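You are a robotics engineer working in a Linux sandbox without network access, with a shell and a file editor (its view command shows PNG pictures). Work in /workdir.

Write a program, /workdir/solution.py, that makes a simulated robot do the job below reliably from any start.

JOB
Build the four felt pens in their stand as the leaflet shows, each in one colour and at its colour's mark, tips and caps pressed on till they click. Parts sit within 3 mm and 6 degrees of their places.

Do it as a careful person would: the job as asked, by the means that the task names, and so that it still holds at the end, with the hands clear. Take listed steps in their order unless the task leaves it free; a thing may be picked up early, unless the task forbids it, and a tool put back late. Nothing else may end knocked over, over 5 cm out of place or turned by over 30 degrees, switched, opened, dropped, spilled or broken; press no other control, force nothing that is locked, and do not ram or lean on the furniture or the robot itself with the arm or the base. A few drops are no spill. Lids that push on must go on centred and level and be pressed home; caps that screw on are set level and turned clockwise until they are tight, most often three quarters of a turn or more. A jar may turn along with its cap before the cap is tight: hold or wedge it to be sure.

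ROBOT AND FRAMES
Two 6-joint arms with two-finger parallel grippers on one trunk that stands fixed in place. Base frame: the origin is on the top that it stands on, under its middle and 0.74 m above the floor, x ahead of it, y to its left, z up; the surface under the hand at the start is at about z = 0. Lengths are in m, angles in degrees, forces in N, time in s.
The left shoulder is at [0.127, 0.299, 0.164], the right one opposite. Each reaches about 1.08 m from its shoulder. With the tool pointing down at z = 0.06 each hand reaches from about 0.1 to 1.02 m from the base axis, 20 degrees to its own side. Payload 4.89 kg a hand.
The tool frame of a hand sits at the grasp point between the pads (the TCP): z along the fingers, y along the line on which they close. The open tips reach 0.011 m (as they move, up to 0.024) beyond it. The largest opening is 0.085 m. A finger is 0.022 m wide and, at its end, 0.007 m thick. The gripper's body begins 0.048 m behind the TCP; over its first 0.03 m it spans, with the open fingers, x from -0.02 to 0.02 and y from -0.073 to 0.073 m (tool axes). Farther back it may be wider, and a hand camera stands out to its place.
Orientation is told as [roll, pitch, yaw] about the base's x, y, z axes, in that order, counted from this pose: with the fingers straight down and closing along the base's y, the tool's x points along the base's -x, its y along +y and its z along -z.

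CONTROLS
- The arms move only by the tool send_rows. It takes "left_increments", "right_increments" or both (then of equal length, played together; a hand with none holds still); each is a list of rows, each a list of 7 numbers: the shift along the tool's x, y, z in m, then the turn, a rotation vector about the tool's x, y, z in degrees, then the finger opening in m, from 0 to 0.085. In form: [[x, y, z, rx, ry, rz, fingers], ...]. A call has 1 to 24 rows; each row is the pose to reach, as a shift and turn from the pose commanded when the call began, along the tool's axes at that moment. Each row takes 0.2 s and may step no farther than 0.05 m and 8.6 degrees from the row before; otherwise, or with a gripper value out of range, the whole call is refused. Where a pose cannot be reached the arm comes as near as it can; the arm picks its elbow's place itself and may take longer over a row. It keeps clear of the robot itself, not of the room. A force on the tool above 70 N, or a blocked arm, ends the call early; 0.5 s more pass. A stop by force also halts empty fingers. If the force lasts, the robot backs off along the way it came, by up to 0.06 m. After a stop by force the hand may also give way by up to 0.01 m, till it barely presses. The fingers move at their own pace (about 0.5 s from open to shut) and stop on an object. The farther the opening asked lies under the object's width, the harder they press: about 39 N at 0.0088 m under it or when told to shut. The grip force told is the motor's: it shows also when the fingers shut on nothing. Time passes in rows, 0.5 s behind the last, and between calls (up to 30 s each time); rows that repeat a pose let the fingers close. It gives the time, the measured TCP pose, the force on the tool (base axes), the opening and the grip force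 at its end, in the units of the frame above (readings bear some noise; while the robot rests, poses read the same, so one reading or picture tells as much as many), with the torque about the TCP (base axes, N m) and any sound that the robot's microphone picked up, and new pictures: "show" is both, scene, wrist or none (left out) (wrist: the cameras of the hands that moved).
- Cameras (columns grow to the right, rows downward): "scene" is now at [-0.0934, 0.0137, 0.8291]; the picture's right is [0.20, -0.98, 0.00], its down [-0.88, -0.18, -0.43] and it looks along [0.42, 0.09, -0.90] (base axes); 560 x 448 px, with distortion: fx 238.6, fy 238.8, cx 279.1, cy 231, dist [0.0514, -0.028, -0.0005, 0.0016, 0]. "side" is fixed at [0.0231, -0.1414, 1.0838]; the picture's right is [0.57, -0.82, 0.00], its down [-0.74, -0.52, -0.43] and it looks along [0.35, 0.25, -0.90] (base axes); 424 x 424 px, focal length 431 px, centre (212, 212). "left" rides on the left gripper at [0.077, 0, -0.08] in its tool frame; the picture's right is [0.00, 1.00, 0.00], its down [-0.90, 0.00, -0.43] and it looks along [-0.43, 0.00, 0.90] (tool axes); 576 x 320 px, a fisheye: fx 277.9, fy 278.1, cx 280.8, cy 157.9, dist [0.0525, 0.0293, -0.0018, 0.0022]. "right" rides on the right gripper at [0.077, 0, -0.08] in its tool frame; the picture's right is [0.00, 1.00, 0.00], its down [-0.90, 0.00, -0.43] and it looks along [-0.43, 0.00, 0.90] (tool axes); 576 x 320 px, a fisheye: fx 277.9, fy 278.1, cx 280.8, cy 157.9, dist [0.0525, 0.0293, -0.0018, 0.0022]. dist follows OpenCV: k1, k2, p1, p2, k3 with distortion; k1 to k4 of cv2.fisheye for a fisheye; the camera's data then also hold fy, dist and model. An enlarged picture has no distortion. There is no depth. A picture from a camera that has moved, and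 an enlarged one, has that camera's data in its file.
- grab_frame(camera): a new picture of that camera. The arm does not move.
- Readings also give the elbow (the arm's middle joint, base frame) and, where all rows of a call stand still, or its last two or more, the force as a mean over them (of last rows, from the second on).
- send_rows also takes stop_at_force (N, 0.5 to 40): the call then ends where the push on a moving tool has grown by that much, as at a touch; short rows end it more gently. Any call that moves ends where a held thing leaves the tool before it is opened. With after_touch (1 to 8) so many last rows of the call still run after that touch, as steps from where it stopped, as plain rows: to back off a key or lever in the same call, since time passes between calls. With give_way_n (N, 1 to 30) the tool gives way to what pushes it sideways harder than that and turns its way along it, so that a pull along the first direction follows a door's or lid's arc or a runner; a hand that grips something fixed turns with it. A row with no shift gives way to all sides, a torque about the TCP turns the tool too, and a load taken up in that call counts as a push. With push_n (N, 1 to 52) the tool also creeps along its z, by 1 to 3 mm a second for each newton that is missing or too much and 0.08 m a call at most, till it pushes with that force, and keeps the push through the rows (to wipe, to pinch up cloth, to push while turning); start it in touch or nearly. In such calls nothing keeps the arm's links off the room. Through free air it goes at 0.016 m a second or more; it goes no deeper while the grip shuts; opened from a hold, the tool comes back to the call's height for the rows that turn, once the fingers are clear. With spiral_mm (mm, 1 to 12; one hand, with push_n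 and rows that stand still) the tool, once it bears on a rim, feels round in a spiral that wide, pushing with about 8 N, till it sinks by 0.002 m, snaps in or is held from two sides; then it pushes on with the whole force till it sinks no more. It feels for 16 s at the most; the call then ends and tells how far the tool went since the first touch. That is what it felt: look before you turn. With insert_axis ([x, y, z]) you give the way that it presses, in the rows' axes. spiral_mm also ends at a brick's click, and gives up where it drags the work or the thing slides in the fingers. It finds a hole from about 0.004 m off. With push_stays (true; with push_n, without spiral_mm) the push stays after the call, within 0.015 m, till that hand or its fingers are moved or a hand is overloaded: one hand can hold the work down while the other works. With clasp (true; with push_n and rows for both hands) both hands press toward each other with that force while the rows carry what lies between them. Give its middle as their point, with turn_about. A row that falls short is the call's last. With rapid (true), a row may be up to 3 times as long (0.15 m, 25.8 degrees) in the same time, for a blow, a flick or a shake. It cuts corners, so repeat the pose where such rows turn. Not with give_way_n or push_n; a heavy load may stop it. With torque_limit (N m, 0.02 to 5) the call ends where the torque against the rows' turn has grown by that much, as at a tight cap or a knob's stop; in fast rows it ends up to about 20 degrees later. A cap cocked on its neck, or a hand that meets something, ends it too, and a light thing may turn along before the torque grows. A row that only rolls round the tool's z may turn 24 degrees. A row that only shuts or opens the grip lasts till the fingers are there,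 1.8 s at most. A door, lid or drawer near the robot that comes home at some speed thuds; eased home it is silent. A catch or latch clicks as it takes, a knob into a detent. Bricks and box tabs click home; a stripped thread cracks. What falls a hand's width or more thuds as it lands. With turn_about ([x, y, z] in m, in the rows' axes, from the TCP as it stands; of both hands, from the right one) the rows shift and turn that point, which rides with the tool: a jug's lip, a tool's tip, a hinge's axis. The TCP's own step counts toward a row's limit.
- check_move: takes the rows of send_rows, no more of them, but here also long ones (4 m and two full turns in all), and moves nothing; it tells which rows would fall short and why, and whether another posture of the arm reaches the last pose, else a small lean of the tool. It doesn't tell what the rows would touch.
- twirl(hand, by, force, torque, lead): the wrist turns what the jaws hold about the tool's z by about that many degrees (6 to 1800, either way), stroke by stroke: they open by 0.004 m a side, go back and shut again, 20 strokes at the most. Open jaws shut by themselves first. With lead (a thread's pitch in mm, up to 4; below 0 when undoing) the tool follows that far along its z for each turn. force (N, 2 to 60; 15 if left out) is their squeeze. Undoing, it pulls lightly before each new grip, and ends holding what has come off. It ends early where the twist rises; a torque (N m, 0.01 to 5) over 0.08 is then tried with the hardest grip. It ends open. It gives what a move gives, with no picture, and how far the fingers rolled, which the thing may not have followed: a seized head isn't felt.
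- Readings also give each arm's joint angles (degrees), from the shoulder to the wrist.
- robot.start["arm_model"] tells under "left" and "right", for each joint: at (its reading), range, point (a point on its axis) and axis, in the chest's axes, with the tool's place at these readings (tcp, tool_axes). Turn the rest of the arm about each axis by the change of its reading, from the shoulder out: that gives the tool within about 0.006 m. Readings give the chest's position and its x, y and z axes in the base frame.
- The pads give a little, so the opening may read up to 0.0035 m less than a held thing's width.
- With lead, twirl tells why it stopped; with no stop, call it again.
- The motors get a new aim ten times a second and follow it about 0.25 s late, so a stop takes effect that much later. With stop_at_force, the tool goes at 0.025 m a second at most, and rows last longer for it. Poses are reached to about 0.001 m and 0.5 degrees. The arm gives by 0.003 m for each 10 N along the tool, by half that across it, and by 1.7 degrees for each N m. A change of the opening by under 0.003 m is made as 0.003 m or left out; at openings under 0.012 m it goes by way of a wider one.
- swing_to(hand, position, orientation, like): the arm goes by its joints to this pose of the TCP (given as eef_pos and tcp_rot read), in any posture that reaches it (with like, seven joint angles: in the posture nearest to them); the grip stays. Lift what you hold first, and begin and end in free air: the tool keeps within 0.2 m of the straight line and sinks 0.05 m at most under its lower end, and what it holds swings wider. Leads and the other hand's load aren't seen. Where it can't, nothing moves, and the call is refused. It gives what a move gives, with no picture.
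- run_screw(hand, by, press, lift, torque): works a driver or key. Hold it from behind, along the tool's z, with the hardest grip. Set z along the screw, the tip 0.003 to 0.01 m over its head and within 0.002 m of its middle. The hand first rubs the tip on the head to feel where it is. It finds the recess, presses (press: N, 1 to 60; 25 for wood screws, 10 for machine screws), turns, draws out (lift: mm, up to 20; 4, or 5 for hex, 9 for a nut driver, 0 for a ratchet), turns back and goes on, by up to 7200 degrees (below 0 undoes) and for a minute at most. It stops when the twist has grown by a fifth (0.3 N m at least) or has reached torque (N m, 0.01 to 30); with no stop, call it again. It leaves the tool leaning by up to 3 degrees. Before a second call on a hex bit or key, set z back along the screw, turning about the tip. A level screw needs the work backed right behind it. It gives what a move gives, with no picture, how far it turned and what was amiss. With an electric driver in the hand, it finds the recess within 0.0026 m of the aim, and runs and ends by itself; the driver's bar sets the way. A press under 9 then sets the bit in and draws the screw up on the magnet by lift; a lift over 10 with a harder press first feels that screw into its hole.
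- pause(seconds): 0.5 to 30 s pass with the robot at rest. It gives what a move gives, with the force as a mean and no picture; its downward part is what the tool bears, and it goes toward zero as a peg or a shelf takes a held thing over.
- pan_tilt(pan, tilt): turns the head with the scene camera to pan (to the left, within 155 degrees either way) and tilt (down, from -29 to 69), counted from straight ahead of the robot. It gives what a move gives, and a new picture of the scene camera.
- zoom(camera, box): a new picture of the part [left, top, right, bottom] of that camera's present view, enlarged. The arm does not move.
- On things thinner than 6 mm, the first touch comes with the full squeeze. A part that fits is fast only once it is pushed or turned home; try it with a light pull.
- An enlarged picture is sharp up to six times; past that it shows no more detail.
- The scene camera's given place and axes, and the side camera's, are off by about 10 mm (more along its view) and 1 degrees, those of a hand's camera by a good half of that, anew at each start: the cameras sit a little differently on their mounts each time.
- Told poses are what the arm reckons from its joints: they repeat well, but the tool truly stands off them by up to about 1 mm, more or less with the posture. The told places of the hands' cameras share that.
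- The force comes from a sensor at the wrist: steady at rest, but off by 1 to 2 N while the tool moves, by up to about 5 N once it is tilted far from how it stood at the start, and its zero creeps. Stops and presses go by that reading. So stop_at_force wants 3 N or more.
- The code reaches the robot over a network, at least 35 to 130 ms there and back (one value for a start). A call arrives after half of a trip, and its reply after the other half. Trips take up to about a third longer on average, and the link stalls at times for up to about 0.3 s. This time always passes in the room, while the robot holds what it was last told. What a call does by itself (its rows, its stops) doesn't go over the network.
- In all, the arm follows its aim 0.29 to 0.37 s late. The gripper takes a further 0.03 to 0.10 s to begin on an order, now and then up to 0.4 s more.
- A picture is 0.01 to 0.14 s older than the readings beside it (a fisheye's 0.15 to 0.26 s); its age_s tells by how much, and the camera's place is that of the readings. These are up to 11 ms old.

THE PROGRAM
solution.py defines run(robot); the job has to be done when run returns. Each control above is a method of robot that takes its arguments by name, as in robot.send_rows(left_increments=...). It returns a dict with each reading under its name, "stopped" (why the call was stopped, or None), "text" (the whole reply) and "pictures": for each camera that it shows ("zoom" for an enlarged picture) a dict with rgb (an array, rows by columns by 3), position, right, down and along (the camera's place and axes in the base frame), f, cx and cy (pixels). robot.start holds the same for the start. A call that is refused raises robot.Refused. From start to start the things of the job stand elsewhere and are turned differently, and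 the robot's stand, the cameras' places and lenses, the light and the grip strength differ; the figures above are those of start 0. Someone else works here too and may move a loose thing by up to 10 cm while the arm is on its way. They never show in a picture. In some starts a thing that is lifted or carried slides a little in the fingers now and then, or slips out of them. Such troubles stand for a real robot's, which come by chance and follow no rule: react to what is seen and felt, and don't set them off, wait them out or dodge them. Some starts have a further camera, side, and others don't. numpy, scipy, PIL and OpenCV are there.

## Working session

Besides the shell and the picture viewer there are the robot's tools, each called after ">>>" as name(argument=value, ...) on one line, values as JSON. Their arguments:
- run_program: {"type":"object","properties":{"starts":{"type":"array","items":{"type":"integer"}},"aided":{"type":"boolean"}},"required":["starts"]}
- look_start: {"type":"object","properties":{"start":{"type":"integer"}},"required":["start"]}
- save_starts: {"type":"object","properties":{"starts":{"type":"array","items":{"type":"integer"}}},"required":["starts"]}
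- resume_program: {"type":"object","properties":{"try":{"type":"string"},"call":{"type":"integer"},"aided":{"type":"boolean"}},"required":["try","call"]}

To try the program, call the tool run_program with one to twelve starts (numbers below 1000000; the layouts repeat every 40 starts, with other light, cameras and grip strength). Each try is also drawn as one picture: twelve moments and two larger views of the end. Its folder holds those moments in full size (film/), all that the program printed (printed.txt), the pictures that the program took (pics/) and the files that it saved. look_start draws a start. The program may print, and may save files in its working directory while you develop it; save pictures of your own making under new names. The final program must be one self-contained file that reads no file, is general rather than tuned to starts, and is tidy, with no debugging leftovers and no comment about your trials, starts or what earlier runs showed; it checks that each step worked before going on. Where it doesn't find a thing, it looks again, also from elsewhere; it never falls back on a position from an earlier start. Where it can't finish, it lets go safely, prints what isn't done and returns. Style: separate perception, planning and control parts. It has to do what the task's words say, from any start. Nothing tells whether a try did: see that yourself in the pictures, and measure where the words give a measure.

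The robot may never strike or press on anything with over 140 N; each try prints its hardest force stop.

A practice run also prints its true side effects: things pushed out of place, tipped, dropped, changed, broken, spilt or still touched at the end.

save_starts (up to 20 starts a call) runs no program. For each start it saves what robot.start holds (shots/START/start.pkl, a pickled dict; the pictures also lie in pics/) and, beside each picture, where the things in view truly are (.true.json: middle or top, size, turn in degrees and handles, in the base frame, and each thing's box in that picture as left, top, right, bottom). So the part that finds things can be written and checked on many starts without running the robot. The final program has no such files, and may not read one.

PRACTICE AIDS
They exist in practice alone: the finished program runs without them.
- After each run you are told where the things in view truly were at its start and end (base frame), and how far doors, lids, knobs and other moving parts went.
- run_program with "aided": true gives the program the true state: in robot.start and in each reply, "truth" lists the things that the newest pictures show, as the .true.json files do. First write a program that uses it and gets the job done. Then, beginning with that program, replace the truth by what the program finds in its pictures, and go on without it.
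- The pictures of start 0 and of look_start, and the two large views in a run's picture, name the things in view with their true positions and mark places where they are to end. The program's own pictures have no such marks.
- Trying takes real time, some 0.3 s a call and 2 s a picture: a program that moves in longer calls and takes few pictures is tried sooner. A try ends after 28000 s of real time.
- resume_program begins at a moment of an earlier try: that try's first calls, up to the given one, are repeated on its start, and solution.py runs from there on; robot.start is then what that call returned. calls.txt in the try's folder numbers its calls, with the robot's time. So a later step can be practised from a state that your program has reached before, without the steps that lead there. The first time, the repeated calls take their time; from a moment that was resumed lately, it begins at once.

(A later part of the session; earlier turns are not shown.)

View /workdir/runs/040_start30/film.png

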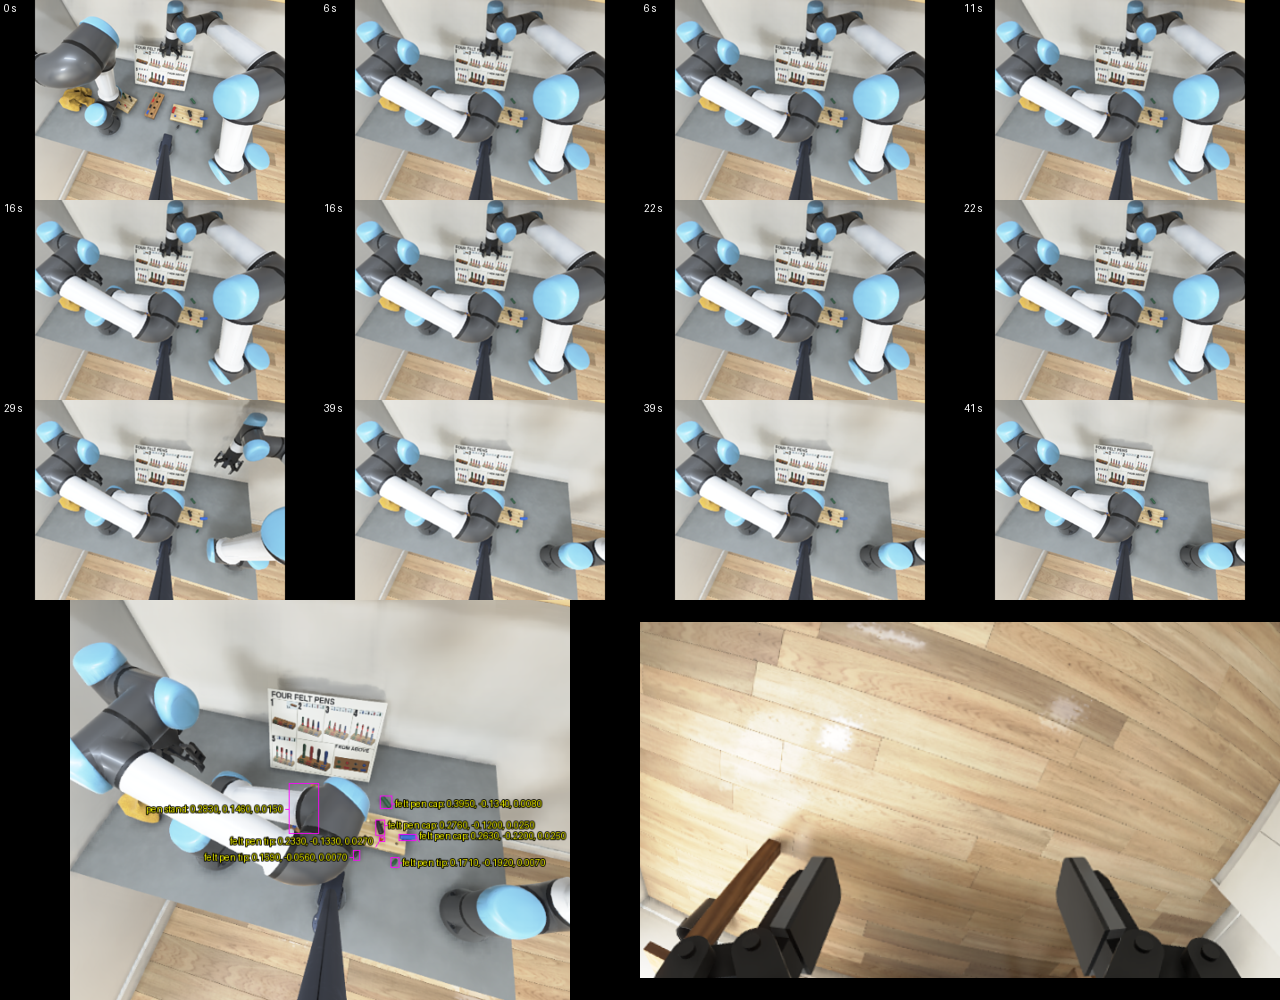

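```bash
cd /workdir && cat runs/040_start30/calls.txt | cut -c1-220; cat src/60_job.py
```

```text
1 2.9 s send_rows
2 3.9 s pause
3 4.8 s send_rows
4 5.9 s pause
5 7.0 s pause
6 8.0 s pause
7 8.9 s send_rows
8 10.0 s pause
9 11.0 s pause
10 12.1 s pause
11 13.0 s send_rows
12 14.1 s pause
13 15.1 s pause
14 16.2 s pause
15 17.1 s send_rows
16 18.1 s pause
17 19.2 s pause
18 20.2 s pause
19 21.1 s send_rows
20 22.2 s pause
21 23.3 s pause
22 24.3 s pause
23 29.4 s send_rows
24 34.0 s send_rows
25 38.7 s send_rows
26 41.0 s send_rows
# ======================================================================================
# The job
# ======================================================================================

TRIES_PER_PART = 20
SHARED_STRIP = 0.07  # how far beyond the middle of the table an arm's survey is trusted
CONE_GAP, CONE_HEIGHT = 9 * MM, 27 * MM  # fingers this far apart bear on a tip at this height
CONE_GIVE = 2.5 * MM  # and come this much lower as the cone spreads them
TIP_GIVE = 0.6 * MM  # a tip that gives less to a light push stands on the barrel's rim

# Sideways shifts with which a part that caught on a rim is offered again.
NUDGES = 1.3 * MM * np.array([[0, 0], [-1, 0], [1, 0], [0, 1], [0, -1], [-1, 1], [1, -1], [-1, -1],
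                              [1, 1], [-2, 0], [2, 0]])


class Job:
    """Builds the pens step by step; one arm works while the other rests at its side."""

    def __init__(self, robot):
        self.arms = [Arm(robot, side) for side in ("left", "right")]
        self.arm = self.arms[0]  # the one that moved last
        self.world = World()
        self.clicked = set()  # (shape, colour) of the parts that were heard to click
        self.done = set()  # (shape, colour) of the parts that are home and the right way round
        self.mistakes = []  # parts that a closer look did not find where they seemed to be
        self.misread = {}  # (shape, colour): a cap as it seemed to lie, but the wrong way round
        self.lost = {}  # (shape, colour): where the part slipped out of the fingers
        self.searches = 0  # how often the whole table was searched
        self.stale = False  # whether things may have moved since the last survey

    # ---------------------------------------------------------------- moving about

    def space(self, arm, but=None):
        other, = (each for each in self.arms if each is not arm)
        return Space(arm.base, self.world.solids(but) + rest_posture(other.base, other.load).solids)

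    def rest(self, arm):
        """Takes an arm out to its own side, if need be with less than the usual room."""
        goal = rest_posture(arm.base, arm.load).frame
        if np.abs(arm.aim - goal).max() < 0.02:
            return
        for gap in np.array([6, 0, -15, -40]) * MM:
            routes = self.space(arm).routes(arm.aim, goal, [arm.width] * 2, arm.load, gap)
            raised, rows = next(routes, (None, None))
            if rows and arm.go_over(raised, rows, goal):
                return
        raise Setback(f"the {arm.side} arm cannot get out of the way")

    def travel(self, arm, frames, opening=None, height=0.0):
        """Like Arm.travel, after the other arm has made room."""
        for other in self.arms:
            if other is not arm:
                self.rest(other)
        self.arm = arm
        return arm.travel(self.space(arm), frames, opening, height)

    def approach(self, frames_for, height=0.0, opening=None):
        """Takes either hand over one of the frames planned for it; returns that frame, or None."""
        for arm in self.ready_arms():
            frames = list(frames_for(arm))
            number = self.travel(arm, frames, opening, height) if frames else None
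            if number is not None:
                return frames[number]
        return None

    def ready_arms(self):
        return sorted(self.arms, key=lambda arm: arm is not self.arm)

    def nearest_arms(self, point):
        return sorted(self.arms, key=lambda arm: norm(arm.base - point))

    # ---------------------------------------------------------------- finding things

    def scan(self, arm, repeat):
        """Pictures from high above of an arm's half of the table."""
        views = []
        for spot, goal in survey_poses(arm.base, repeat):
            if self.travel(arm, [goal], None if arm.load else WIDE_OPEN) is not None:
                views.append(arm.look(spot + 0.21 * heading(YAWS[::6])))
                views[-1].fingers += moved(arm.load, arm.aim).solids if arm.load else []
        return views

    def prepare(self):
        """Looks the table over and calibrates each hand's camera on the stand."""
        for arm in sorted(self.arms, key=lambda each: -abs(each.aim[1, 3])):
            if not self.stale:
                arm.follow(straight(arm.aim, drawn_back(arm.aim)))
            self.rest(arm)
        left = self.arms[0]
        left.set_fingers(WIDE_OPEN)
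        self.world.walls = find_walls(left.look([*NEAREST_WALLS, 0] + 0.28 * heading(YAWS)))
        self.searches += self.stale
        scans = {arm: self.scan(arm, self.searches) for arm in self.arms}
        for arm, views in scans.items():
            arm.camera.set_balance(views)
        self.find_furniture(renewed(scans))
        for arm in reversed(self.arms):
            self.calibrate(arm)
        self.take_stock(renewed(scans))

    def calibrate(self, arm):
        stand = self.world.stand
        views = (arm.look(stand.middle + 0.125 * heading(YAWS))
                 for goal in calibration_poses(stand) if self.travel(arm, [goal]) is not None)
        if not calibrate(arm.camera, list(itertools.islice(views, 7))):
            raise Setback(f"the {arm.side} hand's camera could not be calibrated")

    def find_furniture(self, scans):
        world, views = self.world, sum(scans.values(), [])
        if not views:
            raise Setback("neither hand can get over the table")
        world.leaflet = find_leaflet(views) or world.leaflet
        stand = next(filter(None, map(find_stand, filter(None, [views, *scans.values()]))), None)
        if not stand:
            raise Setback("the stand is nowhere to be seen")
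        rack, board = find_holders(views, stand)
        world.stand, world.rack, world.board = stand, rack or world.rack, board or world.board

    def take_stock(self, scans):
        """Notes, from each arm's views, where the blocks and the parts still needed are."""
        world, all_views = self.world, sum(scans.values(), [])
        self.find_furniture(scans)
        world.holes = world.holes or read_marks(world.stand, all_views)
        sightings = [(part, trust) for arm, views in scans.items() if views
                     for part, trust in self.search(views)
                     if part.middle[1] * np.sign(arm.base[1]) > -SHARED_STRIP]
        world.loose = {}
        self.note_parts(sightings)
        if world.board:
            world.board = face_board(world.board, all_views, world.loose.values())
        self.stale = False

    def survey(self, repeat=0):
        self.take_stock({arm: self.scan(arm, repeat) for arm in self.ready_arms()})

    def wanted(self):
        held = [arm.load.key for arm in self.arms if arm.load]
        return [(shape, colour) for shape in STEPS for colour in COLOURS
                if shape not in self.world.built[colour] and (shape, colour) not in held]

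    def search(self, views):
        world = self.world
        known = world.pens() + world.stand.prints + (world.leaflet.solids if world.leaflet else [])
        shapes = [shape for shape in STEPS if any(shape is each for each, _ in self.wanted())]
        return find_parts(shapes, views, world.blocks, known, world.loose.values())

    def doubts(self, part):
        """How often this part was already looked for in vain at this place."""
        return sum(each.key == part.key and norm(each.middle - part.middle) < 0.012
                   for each in self.mistakes)

    def righted(self, part):
        """A part, end for end if a closer look found it the other way round at this place."""
        wrong = self.misread.get(part.key)
        same = wrong and max(norm(wrong.at(0) - part.at(0)), norm(wrong.top - part.top)) < 0.012
        return part.reverse if same else part

    def note_parts(self, sightings):
        loose = self.world.loose
        sightings = [(part, trust * 0.75 ** self.doubts(part)) for part, trust in sightings]
        for part, _ in distinct(sightings, LEAST_TRUST):
            if part.key in self.wanted() and not any(map(part.overlaps, loose.values())):
                loose.setdefault(part.key, self.righted(part))

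    def missed(self, part):
        self.mistakes.append(part)
        return Setback(f"the {part} is not where it was")

    def absent(self, shape, colour):
        """Notes that a part is not in its pen, so that it is looked for everywhere again."""
        self.world.built[colour] = [each for each in self.world.built[colour] if each is not shape]
        self.mistakes = [each for each in self.mistakes if each.key != (shape, colour)]
        self.clicked.discard((shape, colour))
        return Setback(f"the {colour} {shape.name} is missing")

    def close_views(self, part, radius):
        """Two pictures of a part from close by and well apart, by an arm that can take them."""
        for arm in self.nearest_arms(part.middle):
            views = []
            for offset in sight_lines(part, self.world.solids(part.key)):
                if views and angle_between(offset, views[0].eye - part.middle) < 28 * DEG:
                    continue
                goals = viewpoints(self.space(arm), arm.aim, part.middle, offset)
                if self.travel(arm, goals, WIDE_OPEN) is not None:
                    views.append(arm.look(around(part.middle, radius)))
                if len(views) == 2:
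                    return views
        raise self.missed(part)

    def inspect(self, part):
        """Finds a lying part and its neighbours more exactly."""
        if part.upright:
            return part
        world, radius = self.world, 0.04 + part.shape.length / 1.4
        views = self.close_views(part, radius)
        for name in ("stand", "rack", "board"):
            block = getattr(world, name)
            if block and sum(view.sees(block.rim).sum() for view in views) > 30:
                block, support = fit_outline(block, views, (1, 1, 0.5, 0.05, 0.05, 0.5), 3 * MM)
                if support < 0.3:
                    raise Setback(f"the {name} has moved")
                setattr(world, name, block)
        sightings = [(each, trust) for each, trust in self.search(views)
                     if norm(each.middle - part.middle) < radius]
        near = [world.loose.pop(key) for key, each in list(world.loose.items())
                if norm(each.middle - part.middle) < radius + 0.02]
        self.note_parts(sightings + [(each, FAIR_TRUST) for each in near if each.key != part.key])
        if part.key not in world.loose:
            raise self.missed(part)
        return world.loose[part.key]

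    def confirm(self, arm, part):
        """Looks past the fingers at a part; returns how far it is from where it was thought.

        If something hides the part from there, the fingers have to tell by feel.
        """
        view = arm.look(around(part.middle, 0.6 * part.shape.length + 0.01))
        view.fingers += self.world.pens()
        if not (part.upright or view.sees(part.middle[None], self.world.stand.solids)[0]):
            return np.zeros(3)
        seen, trust = refine_part(part, [view], self.world.blocks)
        if part.shape is CAP:
            _, trust_reversed = refine_part(part.reverse, [view], self.world.blocks)
            if trust_reversed > max(trust, LEAST_TRUST) + 0.05:
                self.misread[part.key] = part
                raise Setback(f"the {part} is the other way round")
        height = part.shape.grip[0]
        shift = (seen.at(height) - part.at(height)) * [1, 1, part.upright]
        if trust < LEAST_TRUST or seen.colour != part.colour or norm(shift) > 3.5 * MM:
            raise self.missed(part)
        return shift

    def follow_stand(self, view, screens=()):
        """Notes the stand's exact place from a close view; tells whether it is still there."""
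        stand, support = fit_outline(self.world.stand, [view], (2, 2, 1, 0.1, 0.1, 1), 3 * MM,
                                     [*screens, *self.world.pens()])
        if support > 0.45:
            self.world.stand = stand
        return support > 0.45

    def find_seat(self, view, shape, colour, screens):
        """Where exactly a part has to go, from a close view of its place."""
        world = self.world
        found = self.follow_stand(view, screens)
        seat = world.seated(shape, colour)
        if shape is not BARREL:
            pen, support = fit_outline(world.seated(TIPPED if shape is CAP else BARREL, colour),
                                       [view], (0.6, 0.6, 0.3, 0.5, 0.5, 1), 2 * MM,
                                       [*screens, *world.pens(colour), *world.stand.solids])
            rim, found = pen.at(shape.seat + entry_depth(shape)), support > 0.4
            seat = replace(seat, frame=pose(np.eye(3), rim - entry_depth(shape) * UP))
        if not found:
            raise Setback("the stand has moved")
        return seat

    # ---------------------------------------------------------------- taking parts

    def fetch(self, shape, colour):
        """Finds a part and takes it. One that seems to have fallen into its place is left there."""
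        world, key = self.world, (shape, colour)
        if key not in world.loose or self.doubts(world.loose[key]):
            self.searches += 1
            self.survey(self.searches)
        part, seat = world.loose.get(key), world.seated(*key)
        if part and not (part.upright and part.overlaps(seat)):
            self.take(self.inspect(part))
        elif shape is not CORE or (key in self.lost and seat.is_under(self.lost[key])):
            world.place(key)
        else:
            raise self.absent(shape, colour)

    def take(self, part):
        """Takes a part so that it can be fitted; failing that, moves it or a neighbour away."""
        seat = self.world.seated(*part.key)
        for arm in self.nearest_arms(part.middle):
            if self.pick(arm, part, direct_grasps(part, seat, self.space(arm, part.key),
                                                  self.space(arm, part.colour))):
                return
        neighbours = (self.inspect(each) for each in self.world.neighbours(part))
        if not any(map(self.clear_away, itertools.chain([part], neighbours))):
            raise Setback(f"there is no room to take the {part}")

    def clear_away(self, part):
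        """Carries or rolls a part into the open; tells whether there is room for either."""
        arms = self.nearest_arms(part.middle)
        for arm in arms:
            if self.pick(arm, part, free_grasps(self.space(arm, part.key), laying_grasps(part))):
                self.lay_down(arm)
                return True
        return not part.upright and any(self.roll(arm, part) for arm in arms)

    def pick(self, arm, part, grasps):
        """Takes a part with the first grasp that the arm can get to; tells whether there is one."""
        for grasp in itertools.islice(grasps, 8):
            if self.travel(arm, [grasp.frame], grasp.opening, grasp.lift) is not None:
                break
        else:
            return False
        goal = shifted(grasp.frame, self.confirm(arm, part))
        arrived = (arm.feel(shifted(goal, (grasp.lift - 0.6 * HOVER) * UP), pace=6 * MM)
                   and arm.feel(goal, pace=4 * MM))
        if not arrived:
            if arm.frame[2, 3] - goal[2, 3] > 2 * MM:
                raise Setback(f"the fingers met something on their way to the {part}")
            arm.follow([shifted(arm.aim, MM * UP)])
        arm.grip(grasp.width)
        del self.world.loose[part.key]
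        if abs(arm.width - grasp.width) > 3.5 * MM:
            arm.set_fingers(grasp.opening)
            raise self.missed(part)
        arm.load = moved(grasp.held, inverse(arm.frame) @ goal)
        arm.rise(max(grasp.lift, part.shape.sunk + 0.025))
        return True

    def lay_down(self, arm):
        """Lays the held part on a free spot of the table."""
        for frame in itertools.islice(layings(self.space(arm), arm.load, arm.aim), 12):
            if self.travel(arm, [frame], height=0.012) is not None:
                break
        else:
            raise Setback(f"there is no room to lay down the {arm.load}")
        arm.feel(frame, pace=2 * MM)
        self.world.loose[arm.load.key] = moved(arm.load, frame)
        self.let_go(arm, laying_opening(arm.load))

    def let_go(self, arm, opening, height=0.05):
        arm.set_fingers(opening)
        arm.load = None
        arm.rise(height)

    def roll(self, arm, part):
        """Rolls a part away from what it lies against; tells whether there is room for that."""
        strokes = list(itertools.islice(rolls(self.space(arm, part.key), part), 40))
        number = self.travel(arm, [frame for frame, _ in strokes], 0.03, HOVER) if strokes else None
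        if number is None:
            return False
        frame, stroke = strokes[number]
        frame = shifted(frame, self.confirm(arm, part))
        arm.set_fingers(0)
        if abs(arm.sound_out(frame, 3)) > 2.5 * MM:
            raise Setback(f"the fingertips did not land on the {part}")
        arm.follow([shifted(arm.aim, -1.5 * MM * UP)])
        arm.feel(shifted(arm.aim, stroke), BUMP_FORCE)
        arm.rise(0.04)
        self.world.loose[part.key] = moved(part, pose(np.eye(3), stroke * [0.5, 0.5, 0]))
        return True

    def has_lost_load(self, arm):
        """Tells whether the fingers have shut on nothing, and notes where that was."""
        if not arm.load or arm.width > 1.3 * arm.load.shape.radius:
            return False
        print(f"The {arm.load} slipped out of the fingers.")
        self.lost[arm.load.key], arm.load = apply(arm.frame, arm.load.at(0)), None
        return True

    def check_grip(self, arm):
        if self.has_lost_load(arm):
            raise Setback("the hand is empty")

    # ---------------------------------------------------------------- fitting parts

    def line_up(self, arm):
        """Looks at the held part over its place; returns the tool frame that seats it, and it."""
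        shape, colour = arm.load.key
        rim = self.world.seated(shape, colour).at(entry_depth(shape))
        top = apply(arm.aim, arm.load.top)
        view = arm.look(np.vstack([around(rim, 0.05), around(top, 0.012)]))
        self.check_grip(arm)
        part, trust = fit_held(moved(arm.load, arm.aim), view, arm.aim)
        if trust < 0.35:
            raise Setback(f"the {part} has shifted in the fingers")
        arm.load = moved(part, inverse(arm.aim))
        seat = self.find_seat(view, shape, colour, part.solids)
        upright = turned(arm.aim, swing(part.axis, UP), part.at(0))
        return shifted(upright, seat.at(0) - part.at(0)), seat

    def fit(self, arm):
        """Puts the held part into its place in the pen, and lets go of it."""
        shape, colour = arm.load.key
        depth = entry_depth(shape)
        frames = fittings(self.space(arm, colour), arm.load, self.world.seated(shape, colour))
        if self.travel(arm, frames, height=depth + HOVER) is not None:
            for nudge in NUDGES:
                home, seat = self.line_up(arm)
                home = shifted(home, np.c_[np.cross(home[:3, 1], UP), home[:3, 1]] @ nudge)
                arm.clicks = 0
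                if self.insert(arm, home, seat):
                    self.world.place(seat.key)
                    self.note_click(arm, seat)
                    self.let_go(arm, release_opening(shape), 0.055)
                    return
                print(f"The {seat} did not go in.")
                arm.rise(home[2, 3] + depth + HOVER - arm.aim[2, 3])
        self.lay_down(arm)

    def insert(self, arm, home, seat):
        """Goes down to the frame that seats the held part; tells whether the part went in."""
        shape, unloaded = seat.shape, arm.force[2]
        depth = entry_depth(shape)
        if arm.feel(shifted(home, (depth + 3 * MM) * UP), pace=6 * MM):
            if shape is TIP:
                return arm.press(home[2, 3] - MM, unloaded, TIP_GIVE)
            if arm.feel(shifted(home, (depth - 5 * MM) * UP), pace=1.6 * MM):
                arm.feel(shifted(home, (finger_stop(home, shape, seat) + 0.5 * MM) * UP), 5, 5 * MM)
        self.check_grip(arm)
        entered = depth - (arm.frame[2, 3] - home[2, 3])
        return entered > (depth - 9 * MM if shape is CAP else 6 * MM)

    def note_click(self, arm, part):
        if arm.clicks:
            self.clicked.add(part.key)

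    def poise(self, part, height, opening):
        """Goes over a part in a pen; returns the tool frame with the fingertips at its height."""
        frame = self.approach(lambda arm: upright_grips(
            self.space(arm, part.colour), part.at(height), YAWS, opening), 0.04, opening)
        if frame is None:
            raise Setback(f"neither hand can get over the {part}")
        if not self.follow_stand(self.arm.look(around(part.top - 0.03 * UP, 0.07))):
            raise Setback("the stand has moved")
        return shifted(frame, self.world.seated(*part.key).top - part.top)

    def drive_home(self, shape, colour):
        """Feels with the fingertips that a part is in its place, and presses it till it clicks.

        A barrel or core only has to be all the way down. A tip is pressed on its cone.
        """
        part = self.world.seated(BARREL if shape is CORE else shape, colour)
        contact = (CONE_HEIGHT, CONE_GAP) if shape is TIP else (part.shape.length, 0)
        slack = 3 * MM + (CONE_GIVE if shape is TIP else 0)
        frame = self.poise(part, *contact)
        arm, unloaded = self.arm, self.arm.force[2]
        arm.clicks = 0
        arm.follow([shifted(frame, 0.038 * UP)])
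        gap = arm.sound_out(frame, TOUCH_FORCE, slack + 2 * MM)
        found = gap > -slack
        if found and shape in (TIP, CAP) and not arm.clicks:
            arm.press(frame[2, 3] - slack - MM, unloaded)
            gap = arm.frame[2, 3] - frame[2, 3]
        self.note_click(arm, part)
        if shape is TIP:
            arm.set_fingers(release_opening(TIP))
        arm.rise(0.04)
        if not (arm.clicks or found):
            raise self.absent(shape, colour)
        if not (arm.clicks or -slack < gap < 3.5 * MM):
            raise Setback(f"the {colour} {shape.name} did not go home")

    def view_clip(self, colour):
        """Looks down on a pen; returns its cap and the direction of the clip."""
        top = self.world.seated(CAP, colour).top
        if self.approach(lambda arm: viewpoints(self.space(arm), arm.aim, top, 0.16 * UP)) is None:
            raise Setback(f"neither hand can get over the {colour} pen")
        view = self.arm.look(around(top, 0.045))
        self.follow_stand(view)
        cap, trust = refine_part(self.world.seated(CAP, colour), [view], [])
        clip = find_clip(cap, view)
        if trust < LEAST_TRUST or clip is None:
            raise self.absent(CAP, colour)
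        return cap, clip

    def twist(self, cap, clip, angle):
        """Takes a cap beside its clip and turns it; tells whether a hand has room for that."""
        frame = self.approach(lambda arm: twisting_grips(
            self.space(arm, cap.colour), cap, clip, angle), 0.032, TWISTING_OPENING)
        if frame is None:
            return False
        arm = self.arm
        if arm.feel(frame, pace=6 * MM):
            arm.set_fingers(2 * CAP.radius - 3.3 * MM)
            arm.follow(straight(arm.aim, turned(arm.aim, turn(angle * UP), arm.aim[:3, 3])))
        self.let_go(arm, TWISTING_OPENING, 0.04)
        return True

    def turn_clip(self, colour):
        """Turns a cap till its clip points along the stand, as on the leaflet."""
        for _ in range(7):
            cap, clip = self.view_clip(colour)
            error = wrap(bearing(self.world.stand.frame[:3, 0]) - clip)
            if abs(error) < 3 * DEG:
                return
            angles = dict.fromkeys(np.clip(error, -limit, limit) for limit in TWIST_LIMITS)
            if not any(self.twist(cap, clip, angle) for angle in angles):
                break
        raise Setback(f"the {colour} cap's clip does not point the right way")

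    def secure(self, shape, colour):
        """Makes sure that a part which was put in its place is home and the right way round."""
        if shape is CAP:
            self.turn_clip(colour)
        if (shape, colour) not in self.clicked:
            self.drive_home(shape, colour)
        if shape is CAP:
            self.turn_clip(colour)
        self.done.add((shape, colour))

    # ---------------------------------------------------------------- the whole job

    def recover(self):
        """After a setback: lifts the hands clear and marks what is known as doubtful."""
        self.stale = True
        for arm in self.arms:
            arm.settle()
            if arm.aim[2, 3] < 0.22:
                arm.follow(straight(arm.aim, shifted(arm.aim, 0.07 * UP), 0.012))
            self.has_lost_load(arm)

    def attempt(self, step, *arguments):
        """Does a step and tells whether it worked; after a setback it gets the hands clear."""
        try:
            step(*arguments)
        except Setback as setback:
            print(f"Looking again, since {setback}.")
            self.recover()
            return False
        return True

    def advance(self, shape, colour):
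        """Does the next things that bring a part nearer to its place."""
        if self.stale:
            self.survey()
        if shape not in self.world.built[colour] and not any(arm.load for arm in self.arms):
            self.fetch(shape, colour)
        for arm in self.arms:
            if arm.load:
                self.fit(arm)
        if shape in self.world.built[colour]:
            self.secure(shape, colour)

    def build(self):
        """Takes the leaflet's steps in order; a part that gives trouble waits for the others."""
        colours = COLOURS
        for shape in STEPS:
            tries = dict.fromkeys(colours, 0)
            while tries:
                held = [arm.load.colour for arm in self.arms if arm.load]
                colour = held[0] if held else min(tries, key=lambda each: tries[each] // 2)
                self.attempt(self.advance, shape, colour)
                tries[colour] += 1
                if (shape, colour) in self.done or tries[colour] == TRIES_PER_PART:
                    self.empty_hands()
                    del tries[colour]
            colours = [colour for colour in colours if (shape, colour) in self.done]

    def empty_hands(self):
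        for arm in self.arms:
            for _ in range(3):
                if arm.load:
                    self.attempt(self.lay_down, arm)
            if arm.load:
                arm.feel(shifted(arm.aim, -arm.aim[2, 3] * UP), pace=5 * MM)
                self.attempt(self.let_go, arm, laying_opening(arm.load))

    def finish(self):
        for arm in self.arms:
            self.attempt(self.rest, arm)
        missing = [f"{colour} {shape.name}" for shape in STEPS for colour in COLOURS
                   if (shape, colour) not in self.done]
        print("Not fitted: " + ", ".join(missing) + "." if missing else "All four pens are built.")


def run(robot):
    job = Job(robot)
    if any(job.attempt(job.prepare) for _ in range(4)):
        job.build()
    job.finish()
```

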